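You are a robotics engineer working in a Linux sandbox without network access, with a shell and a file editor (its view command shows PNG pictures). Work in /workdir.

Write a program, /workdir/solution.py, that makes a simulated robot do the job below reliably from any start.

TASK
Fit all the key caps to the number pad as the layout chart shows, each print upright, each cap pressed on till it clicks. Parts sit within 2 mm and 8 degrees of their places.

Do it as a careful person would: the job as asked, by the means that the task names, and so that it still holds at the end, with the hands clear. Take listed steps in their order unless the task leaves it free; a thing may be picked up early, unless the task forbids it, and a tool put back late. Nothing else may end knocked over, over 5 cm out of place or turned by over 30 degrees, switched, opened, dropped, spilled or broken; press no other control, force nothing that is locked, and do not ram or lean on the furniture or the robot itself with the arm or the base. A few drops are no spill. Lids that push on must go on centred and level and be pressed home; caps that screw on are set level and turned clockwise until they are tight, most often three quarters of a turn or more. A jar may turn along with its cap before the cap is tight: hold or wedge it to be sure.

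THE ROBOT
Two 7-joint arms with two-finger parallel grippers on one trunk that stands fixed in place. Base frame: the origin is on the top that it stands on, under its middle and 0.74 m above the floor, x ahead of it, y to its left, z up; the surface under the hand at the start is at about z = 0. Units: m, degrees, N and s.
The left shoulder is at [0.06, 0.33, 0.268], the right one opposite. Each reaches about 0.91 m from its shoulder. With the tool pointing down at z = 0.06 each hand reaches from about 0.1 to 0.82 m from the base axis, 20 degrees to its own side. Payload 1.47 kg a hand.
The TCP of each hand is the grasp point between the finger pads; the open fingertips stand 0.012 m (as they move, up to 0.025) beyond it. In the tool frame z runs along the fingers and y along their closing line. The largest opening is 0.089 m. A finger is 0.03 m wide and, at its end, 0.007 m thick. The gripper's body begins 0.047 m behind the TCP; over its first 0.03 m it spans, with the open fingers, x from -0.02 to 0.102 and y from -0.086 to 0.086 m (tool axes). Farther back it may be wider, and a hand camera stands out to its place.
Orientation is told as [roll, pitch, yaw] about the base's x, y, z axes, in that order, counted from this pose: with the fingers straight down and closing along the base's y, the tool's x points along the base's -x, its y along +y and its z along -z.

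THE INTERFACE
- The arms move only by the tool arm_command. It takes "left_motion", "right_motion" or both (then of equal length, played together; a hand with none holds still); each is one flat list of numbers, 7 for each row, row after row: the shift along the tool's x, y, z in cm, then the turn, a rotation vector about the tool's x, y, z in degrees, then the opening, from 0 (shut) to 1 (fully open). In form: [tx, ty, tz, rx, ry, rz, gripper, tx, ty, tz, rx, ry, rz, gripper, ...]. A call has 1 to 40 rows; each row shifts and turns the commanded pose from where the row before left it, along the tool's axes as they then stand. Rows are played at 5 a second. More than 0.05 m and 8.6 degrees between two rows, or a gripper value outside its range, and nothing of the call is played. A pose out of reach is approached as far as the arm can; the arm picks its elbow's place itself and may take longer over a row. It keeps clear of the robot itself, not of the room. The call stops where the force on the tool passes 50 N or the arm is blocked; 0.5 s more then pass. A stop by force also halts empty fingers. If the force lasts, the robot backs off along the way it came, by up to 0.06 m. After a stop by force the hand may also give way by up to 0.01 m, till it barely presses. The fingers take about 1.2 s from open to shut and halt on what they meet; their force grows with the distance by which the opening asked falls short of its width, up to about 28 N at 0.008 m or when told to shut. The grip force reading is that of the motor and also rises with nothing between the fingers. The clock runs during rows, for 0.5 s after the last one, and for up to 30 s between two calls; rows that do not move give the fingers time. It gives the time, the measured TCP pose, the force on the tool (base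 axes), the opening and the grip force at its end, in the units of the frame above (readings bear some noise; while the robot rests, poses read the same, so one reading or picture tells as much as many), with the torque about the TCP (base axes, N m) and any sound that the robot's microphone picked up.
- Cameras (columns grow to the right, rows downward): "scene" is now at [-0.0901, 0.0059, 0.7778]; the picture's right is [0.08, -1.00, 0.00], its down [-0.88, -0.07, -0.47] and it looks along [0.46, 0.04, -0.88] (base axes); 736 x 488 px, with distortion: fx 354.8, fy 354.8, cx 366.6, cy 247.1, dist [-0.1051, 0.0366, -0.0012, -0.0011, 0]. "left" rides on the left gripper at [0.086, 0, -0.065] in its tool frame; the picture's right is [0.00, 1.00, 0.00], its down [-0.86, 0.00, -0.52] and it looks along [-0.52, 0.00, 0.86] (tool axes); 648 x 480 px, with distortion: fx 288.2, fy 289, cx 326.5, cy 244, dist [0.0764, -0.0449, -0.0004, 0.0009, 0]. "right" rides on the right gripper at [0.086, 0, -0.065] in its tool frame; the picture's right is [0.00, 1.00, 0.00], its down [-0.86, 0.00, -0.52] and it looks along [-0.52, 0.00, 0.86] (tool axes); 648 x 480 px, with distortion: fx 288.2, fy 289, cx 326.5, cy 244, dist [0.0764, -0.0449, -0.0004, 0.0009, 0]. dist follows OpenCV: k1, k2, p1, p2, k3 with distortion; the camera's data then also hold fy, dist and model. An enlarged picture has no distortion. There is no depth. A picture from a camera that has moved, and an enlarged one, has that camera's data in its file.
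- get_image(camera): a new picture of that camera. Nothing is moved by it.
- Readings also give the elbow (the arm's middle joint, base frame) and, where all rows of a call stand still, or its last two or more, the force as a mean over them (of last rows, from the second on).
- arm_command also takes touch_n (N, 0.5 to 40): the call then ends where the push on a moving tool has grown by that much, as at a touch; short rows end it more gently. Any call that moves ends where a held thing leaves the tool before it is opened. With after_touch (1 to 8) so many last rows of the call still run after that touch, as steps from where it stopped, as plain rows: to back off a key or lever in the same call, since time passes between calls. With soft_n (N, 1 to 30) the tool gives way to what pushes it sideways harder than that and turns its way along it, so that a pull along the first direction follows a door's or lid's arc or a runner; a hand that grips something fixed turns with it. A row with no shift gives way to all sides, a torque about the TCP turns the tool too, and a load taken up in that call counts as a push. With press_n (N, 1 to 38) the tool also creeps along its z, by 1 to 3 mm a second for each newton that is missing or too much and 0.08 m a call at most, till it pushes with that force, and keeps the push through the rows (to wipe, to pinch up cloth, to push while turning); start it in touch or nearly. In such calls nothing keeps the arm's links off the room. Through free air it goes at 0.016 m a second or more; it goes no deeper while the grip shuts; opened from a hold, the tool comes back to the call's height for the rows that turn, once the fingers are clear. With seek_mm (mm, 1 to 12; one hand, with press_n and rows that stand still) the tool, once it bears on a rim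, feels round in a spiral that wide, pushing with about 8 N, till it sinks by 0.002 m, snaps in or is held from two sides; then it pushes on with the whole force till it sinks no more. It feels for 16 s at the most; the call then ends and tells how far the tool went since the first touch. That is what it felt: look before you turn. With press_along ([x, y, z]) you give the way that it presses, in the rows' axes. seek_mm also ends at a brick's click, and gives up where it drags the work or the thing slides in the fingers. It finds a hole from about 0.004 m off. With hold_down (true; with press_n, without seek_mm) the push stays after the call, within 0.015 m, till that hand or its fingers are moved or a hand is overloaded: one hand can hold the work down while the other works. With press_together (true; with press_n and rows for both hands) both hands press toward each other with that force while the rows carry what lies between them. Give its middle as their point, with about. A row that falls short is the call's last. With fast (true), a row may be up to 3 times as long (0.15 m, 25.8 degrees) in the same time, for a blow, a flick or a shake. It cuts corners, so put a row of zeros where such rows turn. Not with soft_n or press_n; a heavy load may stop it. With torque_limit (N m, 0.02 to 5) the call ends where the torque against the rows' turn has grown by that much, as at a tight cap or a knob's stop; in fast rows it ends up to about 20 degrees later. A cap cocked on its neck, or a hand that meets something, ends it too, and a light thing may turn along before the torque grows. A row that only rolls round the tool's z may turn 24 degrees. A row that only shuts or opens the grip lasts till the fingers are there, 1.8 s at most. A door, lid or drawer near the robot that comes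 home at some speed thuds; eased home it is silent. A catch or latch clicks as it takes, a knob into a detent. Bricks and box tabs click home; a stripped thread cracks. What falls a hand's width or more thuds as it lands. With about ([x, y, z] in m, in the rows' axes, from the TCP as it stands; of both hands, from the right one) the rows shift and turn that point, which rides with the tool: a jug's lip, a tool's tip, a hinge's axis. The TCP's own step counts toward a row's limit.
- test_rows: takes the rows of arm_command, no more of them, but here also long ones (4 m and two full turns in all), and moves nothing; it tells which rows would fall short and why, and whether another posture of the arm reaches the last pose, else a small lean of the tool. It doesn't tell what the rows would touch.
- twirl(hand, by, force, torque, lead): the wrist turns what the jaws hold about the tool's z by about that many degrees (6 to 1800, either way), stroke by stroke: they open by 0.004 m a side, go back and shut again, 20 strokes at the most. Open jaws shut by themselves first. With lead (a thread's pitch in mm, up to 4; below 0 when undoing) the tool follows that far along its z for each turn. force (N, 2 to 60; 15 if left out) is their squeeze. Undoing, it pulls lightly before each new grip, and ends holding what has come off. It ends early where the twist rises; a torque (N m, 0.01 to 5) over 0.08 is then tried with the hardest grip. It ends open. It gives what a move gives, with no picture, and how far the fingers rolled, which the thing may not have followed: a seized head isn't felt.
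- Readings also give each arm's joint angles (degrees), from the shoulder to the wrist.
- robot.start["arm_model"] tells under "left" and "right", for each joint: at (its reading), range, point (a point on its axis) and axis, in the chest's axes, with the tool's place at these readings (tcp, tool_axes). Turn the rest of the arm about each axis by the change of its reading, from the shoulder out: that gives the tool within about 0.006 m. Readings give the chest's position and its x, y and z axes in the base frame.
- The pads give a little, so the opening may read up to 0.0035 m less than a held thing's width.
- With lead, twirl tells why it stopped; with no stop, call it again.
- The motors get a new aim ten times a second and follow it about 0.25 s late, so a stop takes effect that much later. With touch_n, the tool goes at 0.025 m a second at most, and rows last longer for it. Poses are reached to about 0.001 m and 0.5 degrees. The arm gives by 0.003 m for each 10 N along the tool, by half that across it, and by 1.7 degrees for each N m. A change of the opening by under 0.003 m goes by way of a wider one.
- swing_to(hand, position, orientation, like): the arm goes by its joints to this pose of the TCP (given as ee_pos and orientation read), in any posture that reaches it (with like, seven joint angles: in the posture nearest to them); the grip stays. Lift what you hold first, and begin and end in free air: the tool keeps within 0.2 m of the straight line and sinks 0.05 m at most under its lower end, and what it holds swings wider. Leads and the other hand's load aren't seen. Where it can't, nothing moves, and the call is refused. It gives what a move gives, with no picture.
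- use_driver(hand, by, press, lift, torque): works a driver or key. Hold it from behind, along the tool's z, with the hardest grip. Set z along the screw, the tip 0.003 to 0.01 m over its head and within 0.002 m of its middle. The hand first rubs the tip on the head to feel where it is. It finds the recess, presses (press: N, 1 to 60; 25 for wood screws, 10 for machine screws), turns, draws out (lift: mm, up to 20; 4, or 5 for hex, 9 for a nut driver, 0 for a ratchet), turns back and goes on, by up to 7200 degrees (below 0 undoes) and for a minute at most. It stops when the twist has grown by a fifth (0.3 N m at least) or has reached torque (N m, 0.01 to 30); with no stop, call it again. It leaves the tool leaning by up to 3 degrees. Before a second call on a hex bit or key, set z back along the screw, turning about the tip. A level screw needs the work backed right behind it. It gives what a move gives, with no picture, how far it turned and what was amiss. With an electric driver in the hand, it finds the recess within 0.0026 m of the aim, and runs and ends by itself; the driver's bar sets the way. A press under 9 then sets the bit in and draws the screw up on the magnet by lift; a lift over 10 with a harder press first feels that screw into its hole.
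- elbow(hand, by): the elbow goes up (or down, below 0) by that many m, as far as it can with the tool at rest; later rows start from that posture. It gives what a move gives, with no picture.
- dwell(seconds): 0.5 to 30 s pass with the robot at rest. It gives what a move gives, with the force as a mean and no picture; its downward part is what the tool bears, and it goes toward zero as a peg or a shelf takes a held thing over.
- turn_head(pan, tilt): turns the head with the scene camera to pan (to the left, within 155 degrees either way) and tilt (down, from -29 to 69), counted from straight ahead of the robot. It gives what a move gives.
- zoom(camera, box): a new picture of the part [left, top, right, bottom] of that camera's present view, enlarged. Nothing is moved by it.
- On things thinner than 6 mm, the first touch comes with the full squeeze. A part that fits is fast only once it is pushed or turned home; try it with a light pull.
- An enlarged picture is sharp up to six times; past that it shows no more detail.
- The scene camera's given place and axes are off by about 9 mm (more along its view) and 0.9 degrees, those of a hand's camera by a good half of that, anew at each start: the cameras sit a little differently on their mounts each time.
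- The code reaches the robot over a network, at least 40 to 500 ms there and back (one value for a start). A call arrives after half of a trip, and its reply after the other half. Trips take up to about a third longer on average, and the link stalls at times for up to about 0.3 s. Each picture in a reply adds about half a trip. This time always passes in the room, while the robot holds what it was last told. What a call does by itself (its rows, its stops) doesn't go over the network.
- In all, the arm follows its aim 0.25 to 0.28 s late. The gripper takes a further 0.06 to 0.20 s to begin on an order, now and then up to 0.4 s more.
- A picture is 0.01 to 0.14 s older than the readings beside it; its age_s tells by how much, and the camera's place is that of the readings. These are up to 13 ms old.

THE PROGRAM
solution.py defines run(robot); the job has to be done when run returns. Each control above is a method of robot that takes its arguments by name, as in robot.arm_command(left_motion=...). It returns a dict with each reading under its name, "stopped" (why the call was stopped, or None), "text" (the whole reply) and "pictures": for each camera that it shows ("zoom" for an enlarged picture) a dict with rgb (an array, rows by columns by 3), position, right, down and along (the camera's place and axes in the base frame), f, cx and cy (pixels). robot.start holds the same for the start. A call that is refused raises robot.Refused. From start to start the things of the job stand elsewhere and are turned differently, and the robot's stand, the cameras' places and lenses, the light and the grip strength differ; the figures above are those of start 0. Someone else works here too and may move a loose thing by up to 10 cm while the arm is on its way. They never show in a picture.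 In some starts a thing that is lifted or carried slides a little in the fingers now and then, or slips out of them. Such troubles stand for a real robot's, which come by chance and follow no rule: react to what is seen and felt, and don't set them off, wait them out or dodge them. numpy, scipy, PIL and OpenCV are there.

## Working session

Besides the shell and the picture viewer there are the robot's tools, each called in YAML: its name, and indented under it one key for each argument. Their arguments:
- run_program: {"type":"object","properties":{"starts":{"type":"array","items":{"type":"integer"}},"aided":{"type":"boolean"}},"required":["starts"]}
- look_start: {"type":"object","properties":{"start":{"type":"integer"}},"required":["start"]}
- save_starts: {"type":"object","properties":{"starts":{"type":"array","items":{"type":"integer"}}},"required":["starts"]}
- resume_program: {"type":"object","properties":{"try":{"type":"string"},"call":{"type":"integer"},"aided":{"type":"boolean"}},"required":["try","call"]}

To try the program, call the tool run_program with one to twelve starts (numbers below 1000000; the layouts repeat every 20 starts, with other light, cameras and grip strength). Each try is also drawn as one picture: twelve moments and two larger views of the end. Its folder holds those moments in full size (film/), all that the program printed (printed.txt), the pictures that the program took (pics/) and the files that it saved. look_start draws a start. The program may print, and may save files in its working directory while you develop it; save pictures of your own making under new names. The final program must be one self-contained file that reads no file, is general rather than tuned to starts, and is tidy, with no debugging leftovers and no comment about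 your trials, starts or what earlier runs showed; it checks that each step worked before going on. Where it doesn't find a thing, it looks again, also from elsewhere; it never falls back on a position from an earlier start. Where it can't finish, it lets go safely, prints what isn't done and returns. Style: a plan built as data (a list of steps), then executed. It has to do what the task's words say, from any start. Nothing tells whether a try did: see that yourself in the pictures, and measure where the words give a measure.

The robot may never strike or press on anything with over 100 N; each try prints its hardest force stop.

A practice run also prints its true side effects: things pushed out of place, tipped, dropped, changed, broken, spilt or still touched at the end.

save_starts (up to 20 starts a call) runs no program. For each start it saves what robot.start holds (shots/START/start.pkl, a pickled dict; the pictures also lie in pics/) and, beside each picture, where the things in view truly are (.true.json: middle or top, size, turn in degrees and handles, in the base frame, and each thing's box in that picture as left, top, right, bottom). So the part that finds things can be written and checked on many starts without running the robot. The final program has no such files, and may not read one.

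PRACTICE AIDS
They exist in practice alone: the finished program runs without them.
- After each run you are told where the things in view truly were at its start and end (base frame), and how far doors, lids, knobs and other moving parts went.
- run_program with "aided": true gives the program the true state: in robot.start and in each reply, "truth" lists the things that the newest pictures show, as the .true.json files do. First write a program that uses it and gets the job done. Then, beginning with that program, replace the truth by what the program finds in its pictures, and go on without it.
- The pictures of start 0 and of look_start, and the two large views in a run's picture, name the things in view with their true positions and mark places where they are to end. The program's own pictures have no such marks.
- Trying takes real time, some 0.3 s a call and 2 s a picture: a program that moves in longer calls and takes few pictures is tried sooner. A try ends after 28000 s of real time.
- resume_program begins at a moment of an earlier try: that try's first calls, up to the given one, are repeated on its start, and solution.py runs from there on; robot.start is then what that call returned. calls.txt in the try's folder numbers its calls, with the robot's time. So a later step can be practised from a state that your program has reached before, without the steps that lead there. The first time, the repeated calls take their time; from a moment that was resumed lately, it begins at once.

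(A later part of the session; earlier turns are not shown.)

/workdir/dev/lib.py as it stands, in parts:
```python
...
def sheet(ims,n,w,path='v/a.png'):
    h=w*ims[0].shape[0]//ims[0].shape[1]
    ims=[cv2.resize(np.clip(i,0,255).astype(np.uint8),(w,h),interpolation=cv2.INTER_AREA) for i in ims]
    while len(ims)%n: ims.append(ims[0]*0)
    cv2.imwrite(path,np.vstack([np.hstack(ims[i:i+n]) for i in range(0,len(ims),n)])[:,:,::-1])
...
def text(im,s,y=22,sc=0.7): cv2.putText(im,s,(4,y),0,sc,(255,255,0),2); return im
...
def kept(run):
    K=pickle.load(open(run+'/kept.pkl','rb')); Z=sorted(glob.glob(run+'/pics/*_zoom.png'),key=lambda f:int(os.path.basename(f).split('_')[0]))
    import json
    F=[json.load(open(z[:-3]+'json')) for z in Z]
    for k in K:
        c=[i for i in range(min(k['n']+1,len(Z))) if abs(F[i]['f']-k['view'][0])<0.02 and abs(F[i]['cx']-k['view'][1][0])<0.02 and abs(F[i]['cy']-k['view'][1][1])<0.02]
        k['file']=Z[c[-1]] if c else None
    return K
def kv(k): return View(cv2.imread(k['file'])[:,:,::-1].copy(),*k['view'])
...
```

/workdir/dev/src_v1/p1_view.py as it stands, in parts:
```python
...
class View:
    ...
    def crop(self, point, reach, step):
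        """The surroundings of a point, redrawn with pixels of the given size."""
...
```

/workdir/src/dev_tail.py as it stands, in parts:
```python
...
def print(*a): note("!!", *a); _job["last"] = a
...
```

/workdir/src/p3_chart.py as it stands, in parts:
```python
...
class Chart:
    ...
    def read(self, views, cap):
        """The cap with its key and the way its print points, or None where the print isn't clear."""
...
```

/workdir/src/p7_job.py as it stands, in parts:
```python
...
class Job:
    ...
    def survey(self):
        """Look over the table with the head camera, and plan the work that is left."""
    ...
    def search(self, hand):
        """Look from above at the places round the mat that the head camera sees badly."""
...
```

run_program:
  starts: [204,207,212,214,216,233,239,226]

```text
start 204: the program ran to its end; ended at 1095 s after 672 calls; force stops 0; side effects: none; picture: runs/017_start204/film.png
truly, at the start (base frame, m): key cap middle [0.461, 0.28, 0.02], turned -36.0 degrees; key cap middle [0.436, 0.328, 0.02], turned 82.0 degrees; key cap middle [0.224, 0.308, 0.02], turned -5.0 degrees; key cap middle [0.401, 0.288, 0.02], turned -129.0 degrees; key cap middle [0.413, -0.156, 0.02], turned 97.0 degrees; key cap middle [0.272, 0.249, 0.02], turned 36.0 degrees; key cap middle [0.232, -0.01, 0.02], turned -51.0 degrees; key cap middle [0.148, 0.236, 0.006], turned -15.0 degrees; key cap middle [0.22, -0.064, 0.02], turned 34.0 degrees; key cap middle [0.493, 0.208, 0.02], turned 87.0 degrees; key cap middle [0.403, 0.394, 0.006], turned -64.0 degrees; key cap middle [0.243, 0.052, 0.02], turned -76.0 degrees; key cap middle [0.47, -0.023, 0.02], turned -124.0 degrees; key cap middle [0.294, -0.262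, 0.02], turned -81.0 degrees; key cap middle [0.384, -0.308, 0.006], turned -100.0 degrees; key cap middle [0.451, -0.2, 0.02], turned -30.0 degrees
truly, at the end (base frame, m): key cap middle [0.384, 0.078, 0.042], turned -91.0 degrees; key cap middle [0.384, 0.059, 0.042], turned -90.0 degrees; key cap middle [0.384, 0.04, 0.042], turned -89.0 degrees; key cap middle [0.384, 0.021, 0.042], turned -90.0 degrees; key cap middle [0.365, 0.078, 0.043], turned -93.0 degrees; key cap middle [0.365, 0.059, 0.042], turned -89.0 degrees; key cap middle [0.365, 0.04, 0.042], turned -88.0 degrees; key cap middle [0.355, 0.021, 0.042], turned -90.0 degrees; key cap middle [0.346, 0.078, 0.042], turned -90.0 degrees; key cap middle [0.346, 0.059, 0.042], turned -88.0 degrees; key cap middle [0.346, 0.04, 0.042], turned -90.0 degrees; key cap middle [0.327, 0.078, 0.042], turned -90.0 degrees; key cap middle [0.327, 0.059, 0.042], turned -90.0 degrees; key cap middle [0.327, 0.04, 0.042], turned -89.0 degrees; key cap middle [0.317, 0.021, 0.042], turned -88.0 degrees; key cap middle [0.308, 0.069, 0.043], turned -91.0 degrees
All caps are fitted and have clicked home.

start 207: the program ran to its end; ended at 1205 s after 808 calls; force stops 0; side effects: none; picture: runs/017_start207/film.png
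truly, at the start (base frame, m): key cap middle [0.473, 0.079, 0.02], turned -147.0 degrees; key cap middle [0.166, -0.055, 0.006], turned -136.0 degrees; key cap middle [0.314, 0.166, 0.02], turned -105.0 degrees; key cap middle [0.372, 0.022, 0.02], turned -95.0 degrees; key cap middle [0.492, -0.248, 0.02], turned -86.0 degrees; key cap middle [0.151, 0.083, 0.006], turned 85.0 degrees; key cap middle [0.262, -0.368, 0.02], turned -104.0 degrees; key cap middle [0.426, -0.141, 0.02], turned 70.0 degrees; key cap middle [0.438, -0.296, 0.02], turned -150.0 degrees; key cap middle [0.364, 0.239, 0.02], turned -100.0 degrees; key cap middle [0.292, 0.248, 0.02], turned 133.0 degrees; key cap middle [0.406, 0.158, 0.02], turned 100.0 degrees; key cap middle [0.366, 0.092, 0.02], turned 45.0 degrees; key cap middle [0.299, -0.33, 0.02], turned -96.0 degrees; key cap middle [0.469, -0.369, 0.02], turned 132.0 degrees; key cap middle [0.395, -0.394, 0.014], turned -90.0 degrees
truly, at the end (base frame, m): key cap middle [0.383, -0.022, 0.042], turned -90.0 degrees; key cap middle [0.383, -0.041, 0.042], turned -90.0 degrees; key cap middle [0.383, -0.06, 0.042], turned -89.0 degrees; key cap middle [0.383, -0.079, 0.042], turned -90.0 degrees; key cap middle [0.364, -0.022, 0.042], turned -89.0 degrees; key cap middle [0.364, -0.041, 0.042], turned -91.0 degrees; key cap middle [0.364, -0.06, 0.042], turned -90.0 degrees; key cap middle [0.355, -0.079, 0.042], turned -90.0 degrees; key cap middle [0.345, -0.022, 0.042], turned -90.0 degrees; key cap middle [0.345, -0.041, 0.042], turned -90.0 degrees; key cap middle [0.345, -0.06, 0.042], turned -90.0 degrees; key cap middle [0.326, -0.022, 0.042], turned -90.0 degrees; key cap middle [0.326, -0.041, 0.042], turned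 -90.0 degrees; key cap middle [0.326, -0.06, 0.042], turned -90.0 degrees; key cap middle [0.317, -0.079, 0.042], turned -90.0 degrees; key cap middle [0.307, -0.031, 0.042], turned -90.0 degrees
All caps are fitted and have clicked home.

start 212: the program ran to its end; ended at 884 s after 654 calls; force stops 0; side effects: none; picture: runs/017_start212/film.png
truly, at the start (base frame, m): key cap middle [0.389, -0.062, 0.02], turned -111.0 degrees; key cap middle [0.273, 0.074, 0.02], turned 16.0 degrees; key cap middle [0.186, 0.053, 0.02], turned -132.0 degrees; key cap middle [0.39, 0.034, 0.02], turned 179.0 degrees; key cap middle [0.413, -0.109, 0.02], turned 1.0 degrees; key cap middle [0.132, 0.239, 0.02], turned -53.0 degrees; key cap middle [0.394, -0.173, 0.02], turned 107.0 degrees; key cap middle [0.389, 0.26, 0.02], turned -164.0 degrees; key cap middle [0.453, -0.218, 0.02], turned -159.0 degrees; key cap middle [0.343, 0.309, 0.02], turned -38.0 degrees; key cap middle [0.112, 0.158, 0.008], turned 179.0 degrees; key cap middle [0.176, 0.256, 0.02], turned 3.0 degrees; key cap middle [0.22, -0.297, 0.02], turned -148.0 degrees; key cap middle [0.345, -0.24, 0.02], turned 169.0 degrees; key cap middle [0.203, -0.345, 0.014], turned 130.0 degrees; key cap middle [0.338, 0.091, 0.02], turned -38.0 degrees
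truly, at the end (base frame, m): key cap middle [0.333, 0.028, 0.042], turned -90.0 degrees; key cap middle [0.333, 0.009, 0.042], turned -91.0 degrees; key cap middle [0.333, -0.01, 0.042], turned -90.0 degrees; key cap middle [0.333, -0.029, 0.042], turned -90.0 degrees; key cap middle [0.314, 0.028, 0.042], turned -90.0 degrees; key cap middle [0.314, 0.009, 0.042], turned -90.0 degrees; key cap middle [0.314, -0.01, 0.042], turned -90.0 degrees; key cap middle [0.305, -0.029, 0.042], turned -90.0 degrees; key cap middle [0.295, 0.029, 0.042], turned -91.0 degrees; key cap middle [0.295, 0.009, 0.042], turned -90.0 degrees; key cap middle [0.295, -0.009, 0.043], turned -90.0 degrees; key cap middle [0.276, 0.029, 0.042], turned -90.0 degrees; key cap middle [0.276, 0.01, 0.042], turned -90.0 degrees; key cap middle [0.276, -0.01, 0.042], turned -88.0 degrees; key cap middle [0.267, -0.029, 0.042], turned -91.0 degrees; key cap middle [0.257, 0.019, 0.042], turned -90.0 degrees
All caps are fitted and have clicked home.

start 214: the program ran to its end; ended at 1027 s after 653 calls; force stops 0; side effects: none; picture: runs/017_start214/film.png
truly, at the start (base frame, m): key cap middle [0.258, 0.033, 0.02], turned 109.0 degrees; key cap middle [0.4, 0.351, 0.008], turned -82.0 degrees; key cap middle [0.354, 0.318, 0.02], turned -120.0 degrees; key cap middle [0.387, 0.26, 0.02], turned 53.0 degrees; key cap middle [0.194, -0.116, 0.02], turned -112.0 degrees; key cap middle [0.213, 0.364, 0.006], turned 138.0 degrees; key cap middle [0.234, -0.168, 0.02], turned -72.0 degrees; key cap middle [0.403, -0.09, 0.02], turned -47.0 degrees; key cap middle [0.211, -0.243, 0.02], turned 21.0 degrees; key cap middle [0.207, -0.012, 0.02], turned 23.0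 degrees; key cap middle [0.484, 0.152, 0.02], turned 41.0 degrees; key cap middle [0.167, 0.096, 0.006], turned -122.0 degrees; key cap middle [0.156, -0.191, 0.008], turned -27.0 degrees; key cap middle [0.369, -0.347, 0.008], turned -136.0 degrees; key cap middle [0.321, -0.299, 0.02], turned -176.0 degrees; key cap middle [0.26, -0.303, 0.02], turned -116.0 degrees
truly, at the end (base frame, m): key cap middle [0.384, 0.028, 0.042], turned -90.0 degrees; key cap middle [0.384, 0.009, 0.042], turned -90.0 degrees; key cap middle [0.384, -0.01, 0.042], turned -90.0 degrees; key cap middle [0.384, -0.029, 0.042], turned -90.0 degrees; key cap middle [0.365, 0.028, 0.042], turned -90.0 degrees; key cap middle [0.365, 0.009, 0.042], turned -90.0 degrees; key cap middle [0.365, -0.01, 0.042], turned -90.0 degrees; key cap middle [0.355, -0.029, 0.042], turned -90.0 degrees; key cap middle [0.346, 0.029, 0.042], turned -90.0 degrees; key cap middle [0.346, 0.009, 0.042], turned -90.0 degrees; key cap middle [0.346, -0.01, 0.042], turned -90.0 degrees; key cap middle [0.327, 0.029, 0.042], turned -91.0 degrees; key cap middle [0.327, 0.009, 0.042], turned -90.0 degrees; key cap middle [0.326, -0.01, 0.042], turned -90.0 degrees; key cap middle [0.317, -0.029, 0.042], turned -90.0 degrees; key cap middle [0.307, 0.019, 0.042], turned -90.0 degrees
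All caps are fitted and have clicked home.

start 216: the program ran to its end; ended at 634 s after 496 calls; force stops 0; side effects: none; picture: runs/017_start216/film.png
truly, at the start (base frame, m): key cap middle [0.414, 0.005, 0.02], turned -75.0 degrees; key cap middle [0.335, 0.366, 0.02], turned 49.0 degrees; key cap middle [0.2, -0.061, 0.02], turned -56.0 degrees; key cap middle [0.312, 0.323, 0.02], turned 171.0 degrees; key cap middle [0.202, -0.27, 0.02], turned 133.0 degrees; key cap middle [0.119, 0.028, 0.006], turned 2.0 degrees; key cap middle [0.396, -0.095, 0.02], turned 164.0 degrees; key cap middle [0.42, 0.324, 0.02], turned 126.0 degrees; key cap middle [0.429, -0.198, 0.02], turned 75.0 degrees; key cap middle [0.377, -0.054, 0.02], turned -76.0 degrees; key cap middle [0.313, 0.203, 0.02], turned 20.0 degrees; key cap middle [0.279, 0.401, 0.008], turned 118.0 degrees; key cap middle [0.139, 0.123, 0.02], turned -146.0 degrees; key cap middle [0.382, 0.053, 0.02], turned -106.0 degrees; key cap middle [0.309, -0.054, 0.02], turned 51.0 degrees; key cap middle [0.116, -0.101, 0.008], turned -83.0 degrees
truly, at the end (base frame, m): key cap middle [0.334, 0.078, 0.042], turned -90.0 degrees; key cap middle [0.334, 0.059, 0.042], turned -90.0 degrees; key cap middle [0.334, 0.04, 0.042], turned -89.0 degrees; key cap middle [0.334, 0.021, 0.042], turned -90.0 degrees; key cap middle [0.315, 0.078, 0.042], turned -89.0 degrees; key cap middle [0.315, 0.059, 0.042], turned -90.0 degrees; key cap middle [0.315, 0.04, 0.042], turned -90.0 degrees; key cap middle [0.305, 0.021, 0.042], turned -89.0 degrees; key cap middle [0.296, 0.078, 0.042], turned -90.0 degrees; key cap middle [0.296, 0.059, 0.042], turned -94.0 degrees;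 key cap middle [0.295, 0.04, 0.042], turned -90.0 degrees; key cap middle [0.277, 0.078, 0.042], turned -90.0 degrees; key cap middle [0.276, 0.059, 0.042], turned -89.0 degrees; key cap middle [0.276, 0.04, 0.042], turned -91.0 degrees; key cap middle [0.267, 0.021, 0.042], turned -90.0 degrees; key cap middle [0.257, 0.069, 0.042], turned -90.0 degrees
All caps are fitted and have clicked home.

start 233: the program ran to its end; ended at 818 s after 548 calls; force stops 0; side effects: none; picture: runs/017_start233/film.png
truly, at the start (base frame, m): key cap middle [0.249, 0.236, 0.02], turned 73.0 degrees; key cap middle [0.452, 0.268, 0.02], turned -136.0 degrees; key cap middle [0.379, 0.028, 0.02], turned 49.0 degrees; key cap middle [0.49, 0.12, 0.02], turned 97.0 degrees; key cap middle [0.161, -0.218, 0.008], turned -135.0 degrees; key cap middle [0.182, -0.061, 0.02], turned 130.0 degrees; key cap middle [0.347, -0.122, 0.02], turned 131.0 degrees; key cap middle [0.252, 0.295, 0.006], turned -77.0 degrees; key cap middle [0.462, -0.374, 0.02], turned -169.0 degrees; key cap middle [0.453, -0.214, 0.02], turned 59.0 degrees; key cap middle [0.492, 0.18, 0.02], turned 175.0 degrees; key cap middle [0.244, -0.01, 0.02], turned -100.0 degrees; key cap middle [0.213, 0.064, 0.02], turned -100.0 degrees; key cap middle [0.227, -0.188, 0.02], turned 100.0 degrees; key cap middle [0.483, 0.003, 0.02], turned 43.0 degrees; key cap middle [0.367, -0.216, 0.02], turned -17.0 degrees
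truly, at the end (base frame, m): key cap middle [0.383, -0.021, 0.042], turned -90.0 degrees; key cap middle [0.383, -0.041, 0.042], turned -90.0 degrees; key cap middle [0.383, -0.06, 0.042], turned -90.0 degrees; key cap middle [0.383, -0.079, 0.042], turned -91.0 degrees; key cap middle [0.364, -0.021, 0.042], turned -89.0 degrees; key cap middle [0.364, -0.04, 0.042], turned -90.0 degrees; key cap middle [0.364, -0.06, 0.042], turned -90.0 degrees; key cap middle [0.355, -0.079, 0.042], turned -89.0 degrees; key cap middle [0.345, -0.021, 0.042], turned -92.0 degrees; key cap middle [0.345, -0.04, 0.042], turned -90.0 degrees; key cap middle [0.345, -0.06, 0.042], turned -90.0 degrees; key cap middle [0.326, -0.021, 0.042], turned -90.0 degrees; key cap middle [0.326, -0.04, 0.042], turned -90.0 degrees; key cap middle [0.326, -0.059, 0.042], turned -88.0 degrees; key cap middle [0.317, -0.078, 0.042], turned -90.0 degrees; key cap middle [0.307, -0.031, 0.042], turned -90.0 degrees
All caps are fitted and have clicked home.

start 239: the program ran to its end; ended at 766 s after 515 calls; force stops 0; side effects: none; picture: runs/017_start239/film.png
truly, at the start (base frame, m): key cap middle [0.203, 0.211, 0.02], turned -4.0 degrees; key cap middle [0.399, 0.293, 0.006], turned 175.0 degrees; key cap middle [0.382, 0.196, 0.02], turned -30.0 degrees; key cap middle [0.437, 0.215, 0.02], turned 89.0 degrees; key cap middle [0.345, -0.399, 0.008], turned -93.0 degrees; key cap middle [0.262, 0.228, 0.02], turned 124.0 degrees; key cap middle [0.225, -0.117, 0.02], turned -126.0 degrees; key cap middle [0.479, -0.077, 0.02], turned -138.0 degrees; key cap middle [0.384, -0.189, 0.02], turned 33.0 degrees; key cap middle [0.172, -0.19, 0.008],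 turned -1.0 degrees; key cap middle [0.209, -0.045, 0.02], turned -152.0 degrees; key cap middle [0.249, 0.276, 0.02], turned -159.0 degrees; key cap middle [0.201, 0.11, 0.02], turned 26.0 degrees; key cap middle [0.489, -0.008, 0.02], turned 92.0 degrees; key cap middle [0.278, -0.377, 0.02], turned -52.0 degrees; key cap middle [0.301, -0.294, 0.02], turned 129.0 degrees
truly, at the end (base frame, m): key cap middle [0.383, -0.022, 0.042], turned -91.0 degrees; key cap middle [0.383, -0.041, 0.042], turned -90.0 degrees; key cap middle [0.383, -0.06, 0.042], turned -90.0 degrees; key cap middle [0.383, -0.079, 0.042], turned -92.0 degrees; key cap middle [0.364, -0.022, 0.042], turned -91.0 degrees; key cap middle [0.364, -0.041, 0.042], turned -90.0 degrees; key cap middle [0.364, -0.06, 0.042], turned -90.0 degrees; key cap middle [0.355, -0.079, 0.042], turned -90.0 degrees; key cap middle [0.345, -0.022, 0.042], turned -90.0 degrees; key cap middle [0.345, -0.041, 0.042], turned -90.0 degrees; key cap middle [0.345, -0.06, 0.042], turned -91.0 degrees; key cap middle [0.326, -0.021, 0.042], turned -90.0 degrees; key cap middle [0.326, -0.04, 0.042], turned -90.0 degrees; key cap middle [0.326, -0.06, 0.042], turned -90.0 degrees; key cap middle [0.316, -0.079, 0.042], turned -90.0 degrees; key cap middle [0.307, -0.031, 0.042], turned -91.0 degrees
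All caps are fitted and have clicked home.

start 226: the program ran to its end; ended at 1392 s after 884 calls; force stops 0; side effects: none; picture: runs/017_start226/film.png
truly, at the start (base frame, m): key cap middle [0.205, 0.188, 0.02], turned -9.0 degrees; key cap middle [0.302, 0.325, 0.02], turned -117.0 degrees; key cap middle [0.222, 0.022, 0.02], turned 121.0 degrees; key cap middle [0.25, 0.23, 0.02], turned 54.0 degrees; key cap middle [0.382, -0.255, 0.02], turned -35.0 degrees; key cap middle [0.483, 0.331, 0.02], turned -79.0 degrees; key cap middle [0.389, -0.158, 0.02], turned -82.0 degrees; key cap middle [0.278, -0.104, 0.02], turned -67.0 degrees; key cap middle [0.21, -0.162, 0.02], turned 3.0 degrees; key cap middle [0.221, -0.039, 0.02], turned -75.0 degrees; key cap middle [0.449, -0.004, 0.02], turned 160.0 degrees; key cap middle [0.213, 0.084, 0.02], turned 149.0 degrees; key cap middle [0.182, -0.016, 0.02], turned 76.0 degrees; key cap middle [0.181, 0.137, 0.02], turned -145.0 degrees; key cap middle [0.303, -0.315, 0.006], turned 100.0 degrees; key cap middle [0.188, -0.247, 0.02], turned -26.0 degrees
truly, at the end (base frame, m): key cap middle [0.383, 0.079, 0.042], turned -90.0 degrees; key cap middle [0.383, 0.06, 0.042], turned -90.0 degrees; key cap middle [0.383, 0.041, 0.042], turned -90.0 degrees; key cap middle [0.383, 0.022, 0.042], turned -90.0 degrees; key cap middle [0.364, 0.079, 0.042], turned -91.0 degrees; key cap middle [0.364, 0.06, 0.042], turned -90.0 degrees; key cap middle [0.364, 0.041, 0.042], turned -90.0 degrees; key cap middle [0.355, 0.022, 0.042], turned -90.0 degrees; key cap middle [0.345, 0.079, 0.042], turned -90.0 degrees; key cap middle [0.345, 0.06, 0.042], turned -90.0 degrees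; key cap middle [0.345, 0.041, 0.042], turned -90.0 degrees; key cap middle [0.326, 0.079, 0.042], turned -90.0 degrees; key cap middle [0.326, 0.06, 0.042], turned -91.0 degrees; key cap middle [0.326, 0.041, 0.042], turned -90.0 degrees; key cap middle [0.317, 0.022, 0.042], turned -90.0 degrees; key cap middle [0.307, 0.069, 0.042], turned -90.0 degrees
All caps are fitted and have clicked home.
```

```bash
cd /workdir; cat > dev/summ.py <<'E'
import sys,glob,re,collections
for r in sorted(glob.glob('/workdir/runs/%s_*'%sys.argv[1])):
    L=open(r+'/log.txt').read().splitlines(); c=collections.OrderedDict()
    for l in L:
        m=re.search(r'#(\d+) +(!! .*|sound.*|inspect_pad|stray.*|last survey.*)',l)
        if m:
            k=re.sub(r'-?\d+\.?\d*','',m.group(2)).replace('!! ','').replace('Step ','').replace('the ','').replace('x = , y = ','')[:48]
            if 'All caps' in k or k=='last survey; doubts []': continue
            c.setdefault(k,[]).append(m.group(1))
    print(r.split('start')[-1], '; '.join('%s #%s'%(k,','.join(v)) for k,v in c.items()))
E
python dev/summ.py 017; cat runs/017_start*/log.txt | grep -o "pressed.*" | awk '{print ($2<0.7?"low":"proud"), $4, $6, $8}' | sort | uniq -c
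cat > dev/pads.py <<'E'
exec(open('/workdir/dev/lib.py').read())
ims=[]
for r in sorted(glob.glob('/workdir/runs/%s_*'%sys.argv[1])):
    K=kept(r); k=[k for k in K if k['tag']=='pad'][-1]; pad=[k for k in K if k['tag']=='chart'][0]['pad']
    ims.append(text(np.uint8(kv(k).crop(np.r_[pad['middle'],0.045],0.058,0.0004).rgb).copy(),r.split('start')[-1],16,0.5))
sheet(ims,4 if len(ims)<=8 else 5,290)
E
python dev/pads.py 017
```

```text
204 carry: cap slipped out of fingers. #333,383; seat: cap doesn't go down on key in row , column #439; seat: cap slipped out of fingers. #520; inspect_pad #531
207 inspect: no cap lies at  now. #66,114; carry: cap has moved in fingers. #168; sound heard: thud #283,377; seat: cap slipped out of fingers. #283; inspect_pad #294; stray (array([, ,  ]), , ) #300; put_down: cap slipped out of fingers. #377; let_go: cap slipped out of fingers. #378; carry: cap slipped out of fingers. #534; put_down: there is no free place for cap. #680
212 inspect: left hand can't look at . #222; inspect: right arm stopped: stopped in row  (lef #402,523; inspect: left hand finds no grip on cap at . #424,545; inspect: left arm stopped: out of reach. #569
214 carry: cap has moved in fingers. #340; inspect: right hand can't look at . #575
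216 inspect: no cap lies at  now. #450
226 sound heard: thud #100,126; carry: cap slipped out of fingers. #100,126; put_down: cap slipped out of fingers. #514; let_go: cap slipped out of fingers. #515; seat: cap doesn't go down on key in row , column #624; inspect: cap at  can't be made ready. #669,781; inspect: right hand finds no grip on cap at . #810
233 inspect: left arm stopped: stopped in row  (left #216
239 inspect: left hand finds no grip on cap at . #181
    133 low 0 True 1
      3 proud 0 True 1
```

View /workdir/v/a.png

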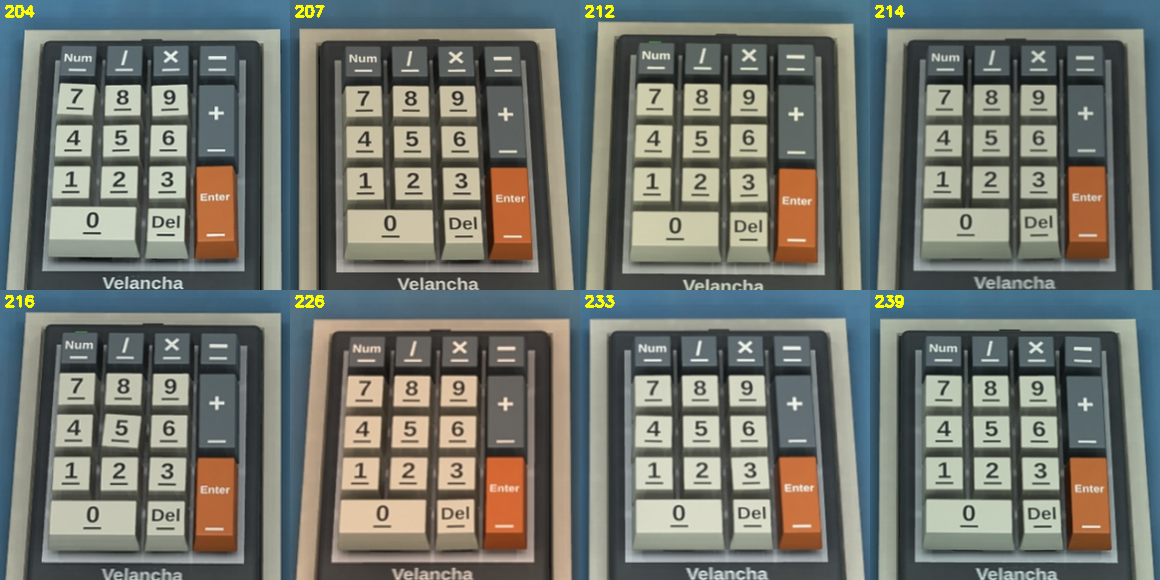

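```bash
cd /workdir; ls; wc -l src/*; ls runs | tail -20; python dev/summ.py 017 | head -80
```

```text
dev
pics
runs
shots
solution.py
src
start0
v
   52 src/dev_tail.py
   79 src/p0_head.py
  163 src/p1_view.py
  264 src/p2_caps.py
  109 src/p3_chart.py
  155 src/p4_table.py
  121 src/p5_grasp.py
  198 src/p6_arm.py
  631 src/p7_job.py
 1772 total
012_start0
013_start0
014_start0
015_start202
015_start204
015_start207
015_start210
015_start212
015_start214
015_start216
015_start218
016_start212
017_start204
017_start207
017_start212
017_start214
017_start216
017_start226
017_start233
017_start239
204 carry: cap slipped out of fingers. #333,383; seat: cap doesn't go down on key in row , column #439; seat: cap slipped out of fingers. #520; inspect_pad #531
207 inspect: no cap lies at  now. #66,114; carry: cap has moved in fingers. #168; sound heard: thud #283,377; seat: cap slipped out of fingers. #283; inspect_pad #294; stray (array([, ,  ]), , ) #300; put_down: cap slipped out of fingers. #377; let_go: cap slipped out of fingers. #378; carry: cap slipped out of fingers. #534; put_down: there is no free place for cap. #680
212 inspect: left hand can't look at . #222; inspect: right arm stopped: stopped in row  (lef #402,523; inspect: left hand finds no grip on cap at . #424,545; inspect: left arm stopped: out of reach. #569
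214 carry: cap has moved in fingers. #340; inspect: right hand can't look at . #575
216 inspect: no cap lies at  now. #450
226 sound heard: thud #100,126; carry: cap slipped out of fingers. #100,126; put_down: cap slipped out of fingers. #514; let_go: cap slipped out of fingers. #515; seat: cap doesn't go down on key in row , column #624; inspect: cap at  can't be made ready. #669,781; inspect: right hand finds no grip on cap at . #810
233 inspect: left arm stopped: stopped in row  (left #216
239 inspect: left hand finds no grip on cap at . #181
```

```bash
cd /workdir; cat src/p0_head.py src/p6_arm.py
```

```text
"""Fit the key caps to the number pad as the layout chart shows.

The head camera reads the chart and finds the mat, the pad and the loose caps.
Each hand camera is calibrated on the pad's red stems and then measures every
cap from close by, fitting a model of its edges and matching its print with the
chart.  A cap that lies awkwardly is first stood upright on the mat.  Lengths
are in metres and angles in degrees, in the base frame unless told otherwise.
"""
from dataclasses import dataclass, replace
from itertools import groupby, islice, product

import cv2
import numpy as np
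from scipy.optimize import least_squares
from scipy.spatial.transform import Rotation

MM = 0.001
UP = np.array([0.0, 0.0, 1.0])

# The number pad: its stems as (column, row, width, height) in key pitches, seen with the name nearest.
PITCH = 19.05 * MM
KEYS = [(0, 0, 1, 1), (1, 0, 1, 1), (2, 0, 1, 1), (3, 0, 1, 1),
        (0, 1, 1, 1), (1, 1, 1, 1), (2, 1, 1, 1), (3, 1.5, 1, 2),
        (0, 2, 1, 1), (1, 2, 1, 1), (2, 2, 1, 1),
        (0, 3, 1, 1), (1, 3, 1, 1), (2, 3, 1, 1), (3, 3.5, 1, 2),
        (0.5, 4, 2, 1), (2, 4, 1, 1)]
STEM_GRID = PITCH * np.array([[2 - row, 1.5 - column, 0] for column, row, _, _ in KEYS])

# Heights above the table.
MAT_TOP = 14 * MM
NEST_TOP = 24 * MM
CASE_TOP = 33 * MM
STEM_TOP = 38.8 * MM
STEM_RED = 35.1 * MM        # the red patch round a stem
SEATED_FOOT = 35.5 * MM     # the foot of a cap that has clicked home
LOOSE_FOOT = 36.8 * MM      # the foot of a cap that only rests on its stem

# A cap is a frustum; its frame lies at half height, with z through the print.
CAP_HEIGHT = 11.9 * MM
PRESSED_HEIGHT = 12.3 * MM   # as the fingertips feel it
CAP_TAPER = 1.6 * MM
SOCKET = 2.5 * MM
SHORT, LONG = 8.9 * MM, 18.45 * MM

# The hand.
CAMERA_PLACE = np.array([0.086, 0.0, -0.065])
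CAMERA_LEAN = 31.13
FULL_OPENING = 89 * MM

# The arms, and the robot's feet on the table.
SHOULDERS = {"left": np.array([0.06, 0.33]), "right": np.array([0.06, -0.33])}
SHOULDER_HEIGHT = 0.268
WRIST_BEHIND, WRIST_ASIDE = 0.247, 0.076    # from the TCP
TURNING_ROOM = 0.25         # from a shoulder to where a hand can point down and turn freely
ARM_FOOT = 0.075
TRUNK_SHADE = (0.1, 0.045)


def turn(axis, degrees):
    """The matrix of a turn about the x, y or z axis."""
    return Rotation.from_euler(axis, degrees, degrees=True).as_matrix()


def wrap(degrees):
    return (degrees + 180) % 360 - 180


def heading(vector):
    return np.degrees(np.arctan2(vector[1], vector[0]))


def length(vector):
    return np.linalg.norm(vector, axis=-1)


def level_grid(middle, half, step, z):
    """Points at height z round a middle: rows run along x, columns along y."""
    xs, ys = (m + step * np.arange(-round(h / step), round(h / step) + 1) for m, h in zip(middle, half))
    return np.stack(np.broadcast_arrays(xs[:, None], ys[None, :], z), axis=-1)


# ---------------------------------------------------------------- the robot

class Setback(Exception):
    """A step's check failed; the work goes on from a new look at the table."""


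class Slip(Setback):
    """The cap has left the fingers."""


class Skip(Exception):
    """A cap has to be left for now; the plan goes on with the next one."""


class Camera:
    """One of the robot's cameras, with what is known of its mounting error."""

    def __init__(self, robot, name, pose):
        self.robot, self.name, self.pose = robot, name, pose
        self.lens = robot.start["pictures"][name]
        self.size = np.array(self.lens["rgb"].shape[1::-1])
        self.error = np.zeros(6)

    def zoom(self, box):
        """An enlarged picture, with the camera where it is meant to be mounted."""
        picture = self.robot.zoom(camera=self.name, box=[float(edge) for edge in box])["pictures"]["zoom"]
        ZOOMS.append(self.name)  #DEV
        centre = np.array([picture["cx"], picture["cy"]])
        return View(picture["rgb"], picture["f"], centre, *self.pose(picture))

    def look(self, points=None):
        """A picture that just holds the given points, or the whole view."""
        low, high = np.zeros(2), self.size
        if points is not None:
            whole = View(None, self.lens["f"], np.array([self.lens["cx"], self.lens["cy"]]), *self.pose(None))
            at = whole.moved(self.error).pixels(np.reshape(points, (-1, 3)))
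            half = self.size * np.clip(1.05 * (np.ptp(at, axis=0) / self.size).max(), 1 / 6, 1) / 2
            middle = np.clip((at.min(0) + at.max(0)) / 2, half, self.size - half)
            low, high = middle - half, middle + half
        return self.zoom(np.r_[low, high]).moved(self.error)


class Head(Camera):
    def __init__(self, robot):
        super().__init__(robot, "scene", self.mount)
        self.mounted = None

    def mount(self, picture):
        if picture is not None:
            self.mounted = np.array(picture["position"]), np.array([picture[way] for way in ("right", "down", "along")]).T
        return self.mounted


class Arm:
    """Moves one hand to poses in the base frame, making up for its sag."""
    TWIST = (22, 338)       # the wrist's range, counted from the direction in which the arm reaches
    SPAN = (0.15, 0.64)     # the elbow's range, as the distance from shoulder to wrist
    ROW_SHIFT, ROW_TURN = 0.045, 8.0

    def __init__(self, robot, hand):
        self.robot, self.hand = robot, hand
        self.side = 1 if hand == "left" else -1
        self.camera = Camera(robot, hand, self.camera_pose)
        self.snaps = 0
        self.read(robot.start)
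        self.aim, self.opening = (self.place, self.axes), FULL_OPENING

    def read(self, reply):
        self.place = np.array(reply[f"{self.hand}_ee_pos"], float)
        self.axes = turn("xyz", reply[f"{self.hand}_orientation"]) @ DOWNWARD
        self.width = reply[f"{self.hand}_gripper_width"]
        self.joints = reply[f"{self.hand}_joint angles"]
        self.snaps += sum("heard" in line and ("snap" in line or "click" in line)
                          for line in reply.get("text", "").splitlines())

    def camera_pose(self, _picture):
        mounted = turn("y", -CAMERA_LEAN) @ turn("z", 90)
        return self.place + self.axes @ CAMERA_PLACE, self.axes @ mounted

    def bearing(self, place):
        return heading(place[:2] - SHOULDERS[self.hand])

    def twist(self, place, axes):
        return self.side * (tool_yaw(axes) - self.bearing(place)) % 360

    def span(self, place, axes):
        """About how far the wrist is from the shoulder in a pose."""
        apart = (np.r_[SHOULDERS[self.hand], SHOULDER_HEIGHT] - place) @ axes + WRIST_BEHIND * UP
        return np.hypot(length(apart[:2]) - WRIST_ASIDE, apart[2])

    def can_take(self, place, axes):
        """Whether a pose is worth testing."""
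        return self.TWIST[0] < self.twist(place, axes) < self.TWIST[1] and self.SPAN[0] < self.span(place, axes) < self.SPAN[1]

    def line(self, start, goal, count):
        """Places along a line that bends round the shoulder where it would pass too close."""
        shoulder = SHOULDERS[self.hand]
        radius = min(TURNING_ROOM, length(start[:2] - shoulder), length(goal[:2] - shoulder))
        return np.array([away_from(shoulder, radius, place) for place in np.linspace(start, goal, count + 1)])

    def rows(self, path, shift):
        """The rows along a path of (place, axes, opening); the wrist turns the way that its range allows."""
        rows, (place, axes) = [], self.aim
        for goal, goal_axes, opening in path:
            yaws = [self.bearing(p) + self.side * self.twist(p, a) for p, a in ((place, axes), (goal, goal_axes))]
            lean, goal_lean = (turn("z", -yaw) @ a for yaw, a in zip(yaws, (axes, goal_axes)))
            leaning = Rotation.from_matrix(lean.T @ goal_lean).as_rotvec()
            swing = yaws[1] - yaws[0]
            count = int(np.ceil(max(20 * length(np.diff(self.line(place, goal, 20), axis=0)).max() / shift, 0.1,
                                    (abs(swing) + np.degrees(length(leaning))) / self.ROW_TURN)))
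            for share, step in zip(np.arange(1, count + 1) / count, np.diff(self.line(place, goal, count), axis=0)):
                turned = turn("z", yaws[0] + share * swing) @ lean @ Rotation.from_rotvec(share * leaning).as_matrix()
                rows.append([*(100 * step @ axes), *Rotation.from_matrix(axes.T @ turned).as_rotvec(degrees=True),
                             min(1.0, opening / FULL_OPENING)])
                axes = turned
            place = goal
        return np.array(rows).round(4)

    def reaches(self, path, anyhow=False):
        """Whether the arm can follow a path, by the robot's own test; unless anyhow, to a pose that it can well take."""
        if not anyhow and not self.can_take(*path[-1][:2]):
            return False
        rows = self.rows(path, self.ROW_SHIFT)
        while len(rows) > 40:
            rows = np.array([joined(*pair) for pair in zip(rows[:-1:2], rows[1::2])] + list(rows[len(rows) // 2 * 2:]))
        reply = self.robot.test_rows(**{f"{self.hand}_motion": rows.ravel().tolist()})
        if "every row is in reach" not in reply["text"]: note("  test", reply["text"][:150])  #DEV
        return "every row is in reach" in reply["text"]

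    def follow(self, path, shift=ROW_SHIFT, touch=None):
        """Follow a path; with a force given, stop at a touch and tell whether there was one."""
        rows, options = self.rows(path, shift), {"touch_n": touch} if touch else {}
        for first in range(0, len(rows), 40):
            part = rows[first:first + 40]
            reply = self.robot.arm_command(**{f"{self.hand}_motion": part.ravel().tolist()}, **options)
            self.read(reply)
            self.opening = part[-1, 6] * FULL_OPENING
            trace(self, path, reply)  #DEV
            trouble = reply["stopped"] or ("out of reach" in reply["text"] and "out of reach")
            if trouble:
                self.aim = self.place, self.axes
                if touch and "as was asked" in trouble:
                    return True
                if "left the tool" in trouble:
                    raise Slip("the cap slipped out of the fingers")
                raise Setback(f"the {self.hand} arm stopped: {trouble}")
        place, axes, _ = path[-1]
        askew = Rotation.from_matrix(axes.T @ self.axes).as_rotvec()
        self.aim = place + 0.6 * (self.place - place), axes @ Rotation.from_rotvec(0.6 * askew).as_matrix()
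        if length(self.place - place) > 12 * MM or length(askew) > 0.1:
            self.aim = self.place, self.axes
            raise Setback(f"the {self.hand} hand is not where it was sent")
        return False

    def settle(self, place, axes, tolerance, touch=None):
        """Close in on a pose till it is met within a tolerance along each of the tool's axes."""
        for _ in range(6):
            if np.all(np.abs((self.place - place) @ axes) <= tolerance):
                break
            if self.follow([(place, axes, self.opening)], touch=touch):
                return True
        return False

    def grip(self, opening):
        """Move the fingers alone."""
        self.follow([(*self.aim, opening)] * 2)

    def wait_for_fingers(self):
        for _ in range(3):
            if abs(self.width - self.opening) > 1.5 * MM:
                self.grip(self.opening)

    def swing(self, start, goal):
        """How far the wrist turns between two poses."""
        return abs(self.twist(*goal) - self.twist(*start))

    def park(self):
        """Swing to the side, with the elbow out of the head camera's way."""
        place = np.array([0.33, 0.44 * self.side, 0.30])
        reply = self.robot.swing_to(hand=self.hand, position=place.tolist(), orientation=[0, 0, 120 * self.side],
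                                    like=[38, -54, -39, 136, -30, 91, -48])
        self.read(reply)
        trace(self, [(place, tool_axes(120 * self.side), 0)], reply)  #DEV
        self.aim = self.place, self.axes


def away_from(middle, radius, place):
    """A place, moved outward on its level if it lies within a circle."""
    offset = place[:2] - middle
    return np.r_[middle + offset * max(1, radius / length(offset)), place[2]]


def joined(first, second):
    """One row that does what two rows do in turn."""
    turns = Rotation.from_rotvec([first[3:6], second[3:6]], degrees=True)
    return np.r_[first[:3] + turns[0].apply(second[:3]), (turns[0] * turns[1]).as_rotvec(degrees=True), second[6]]
```

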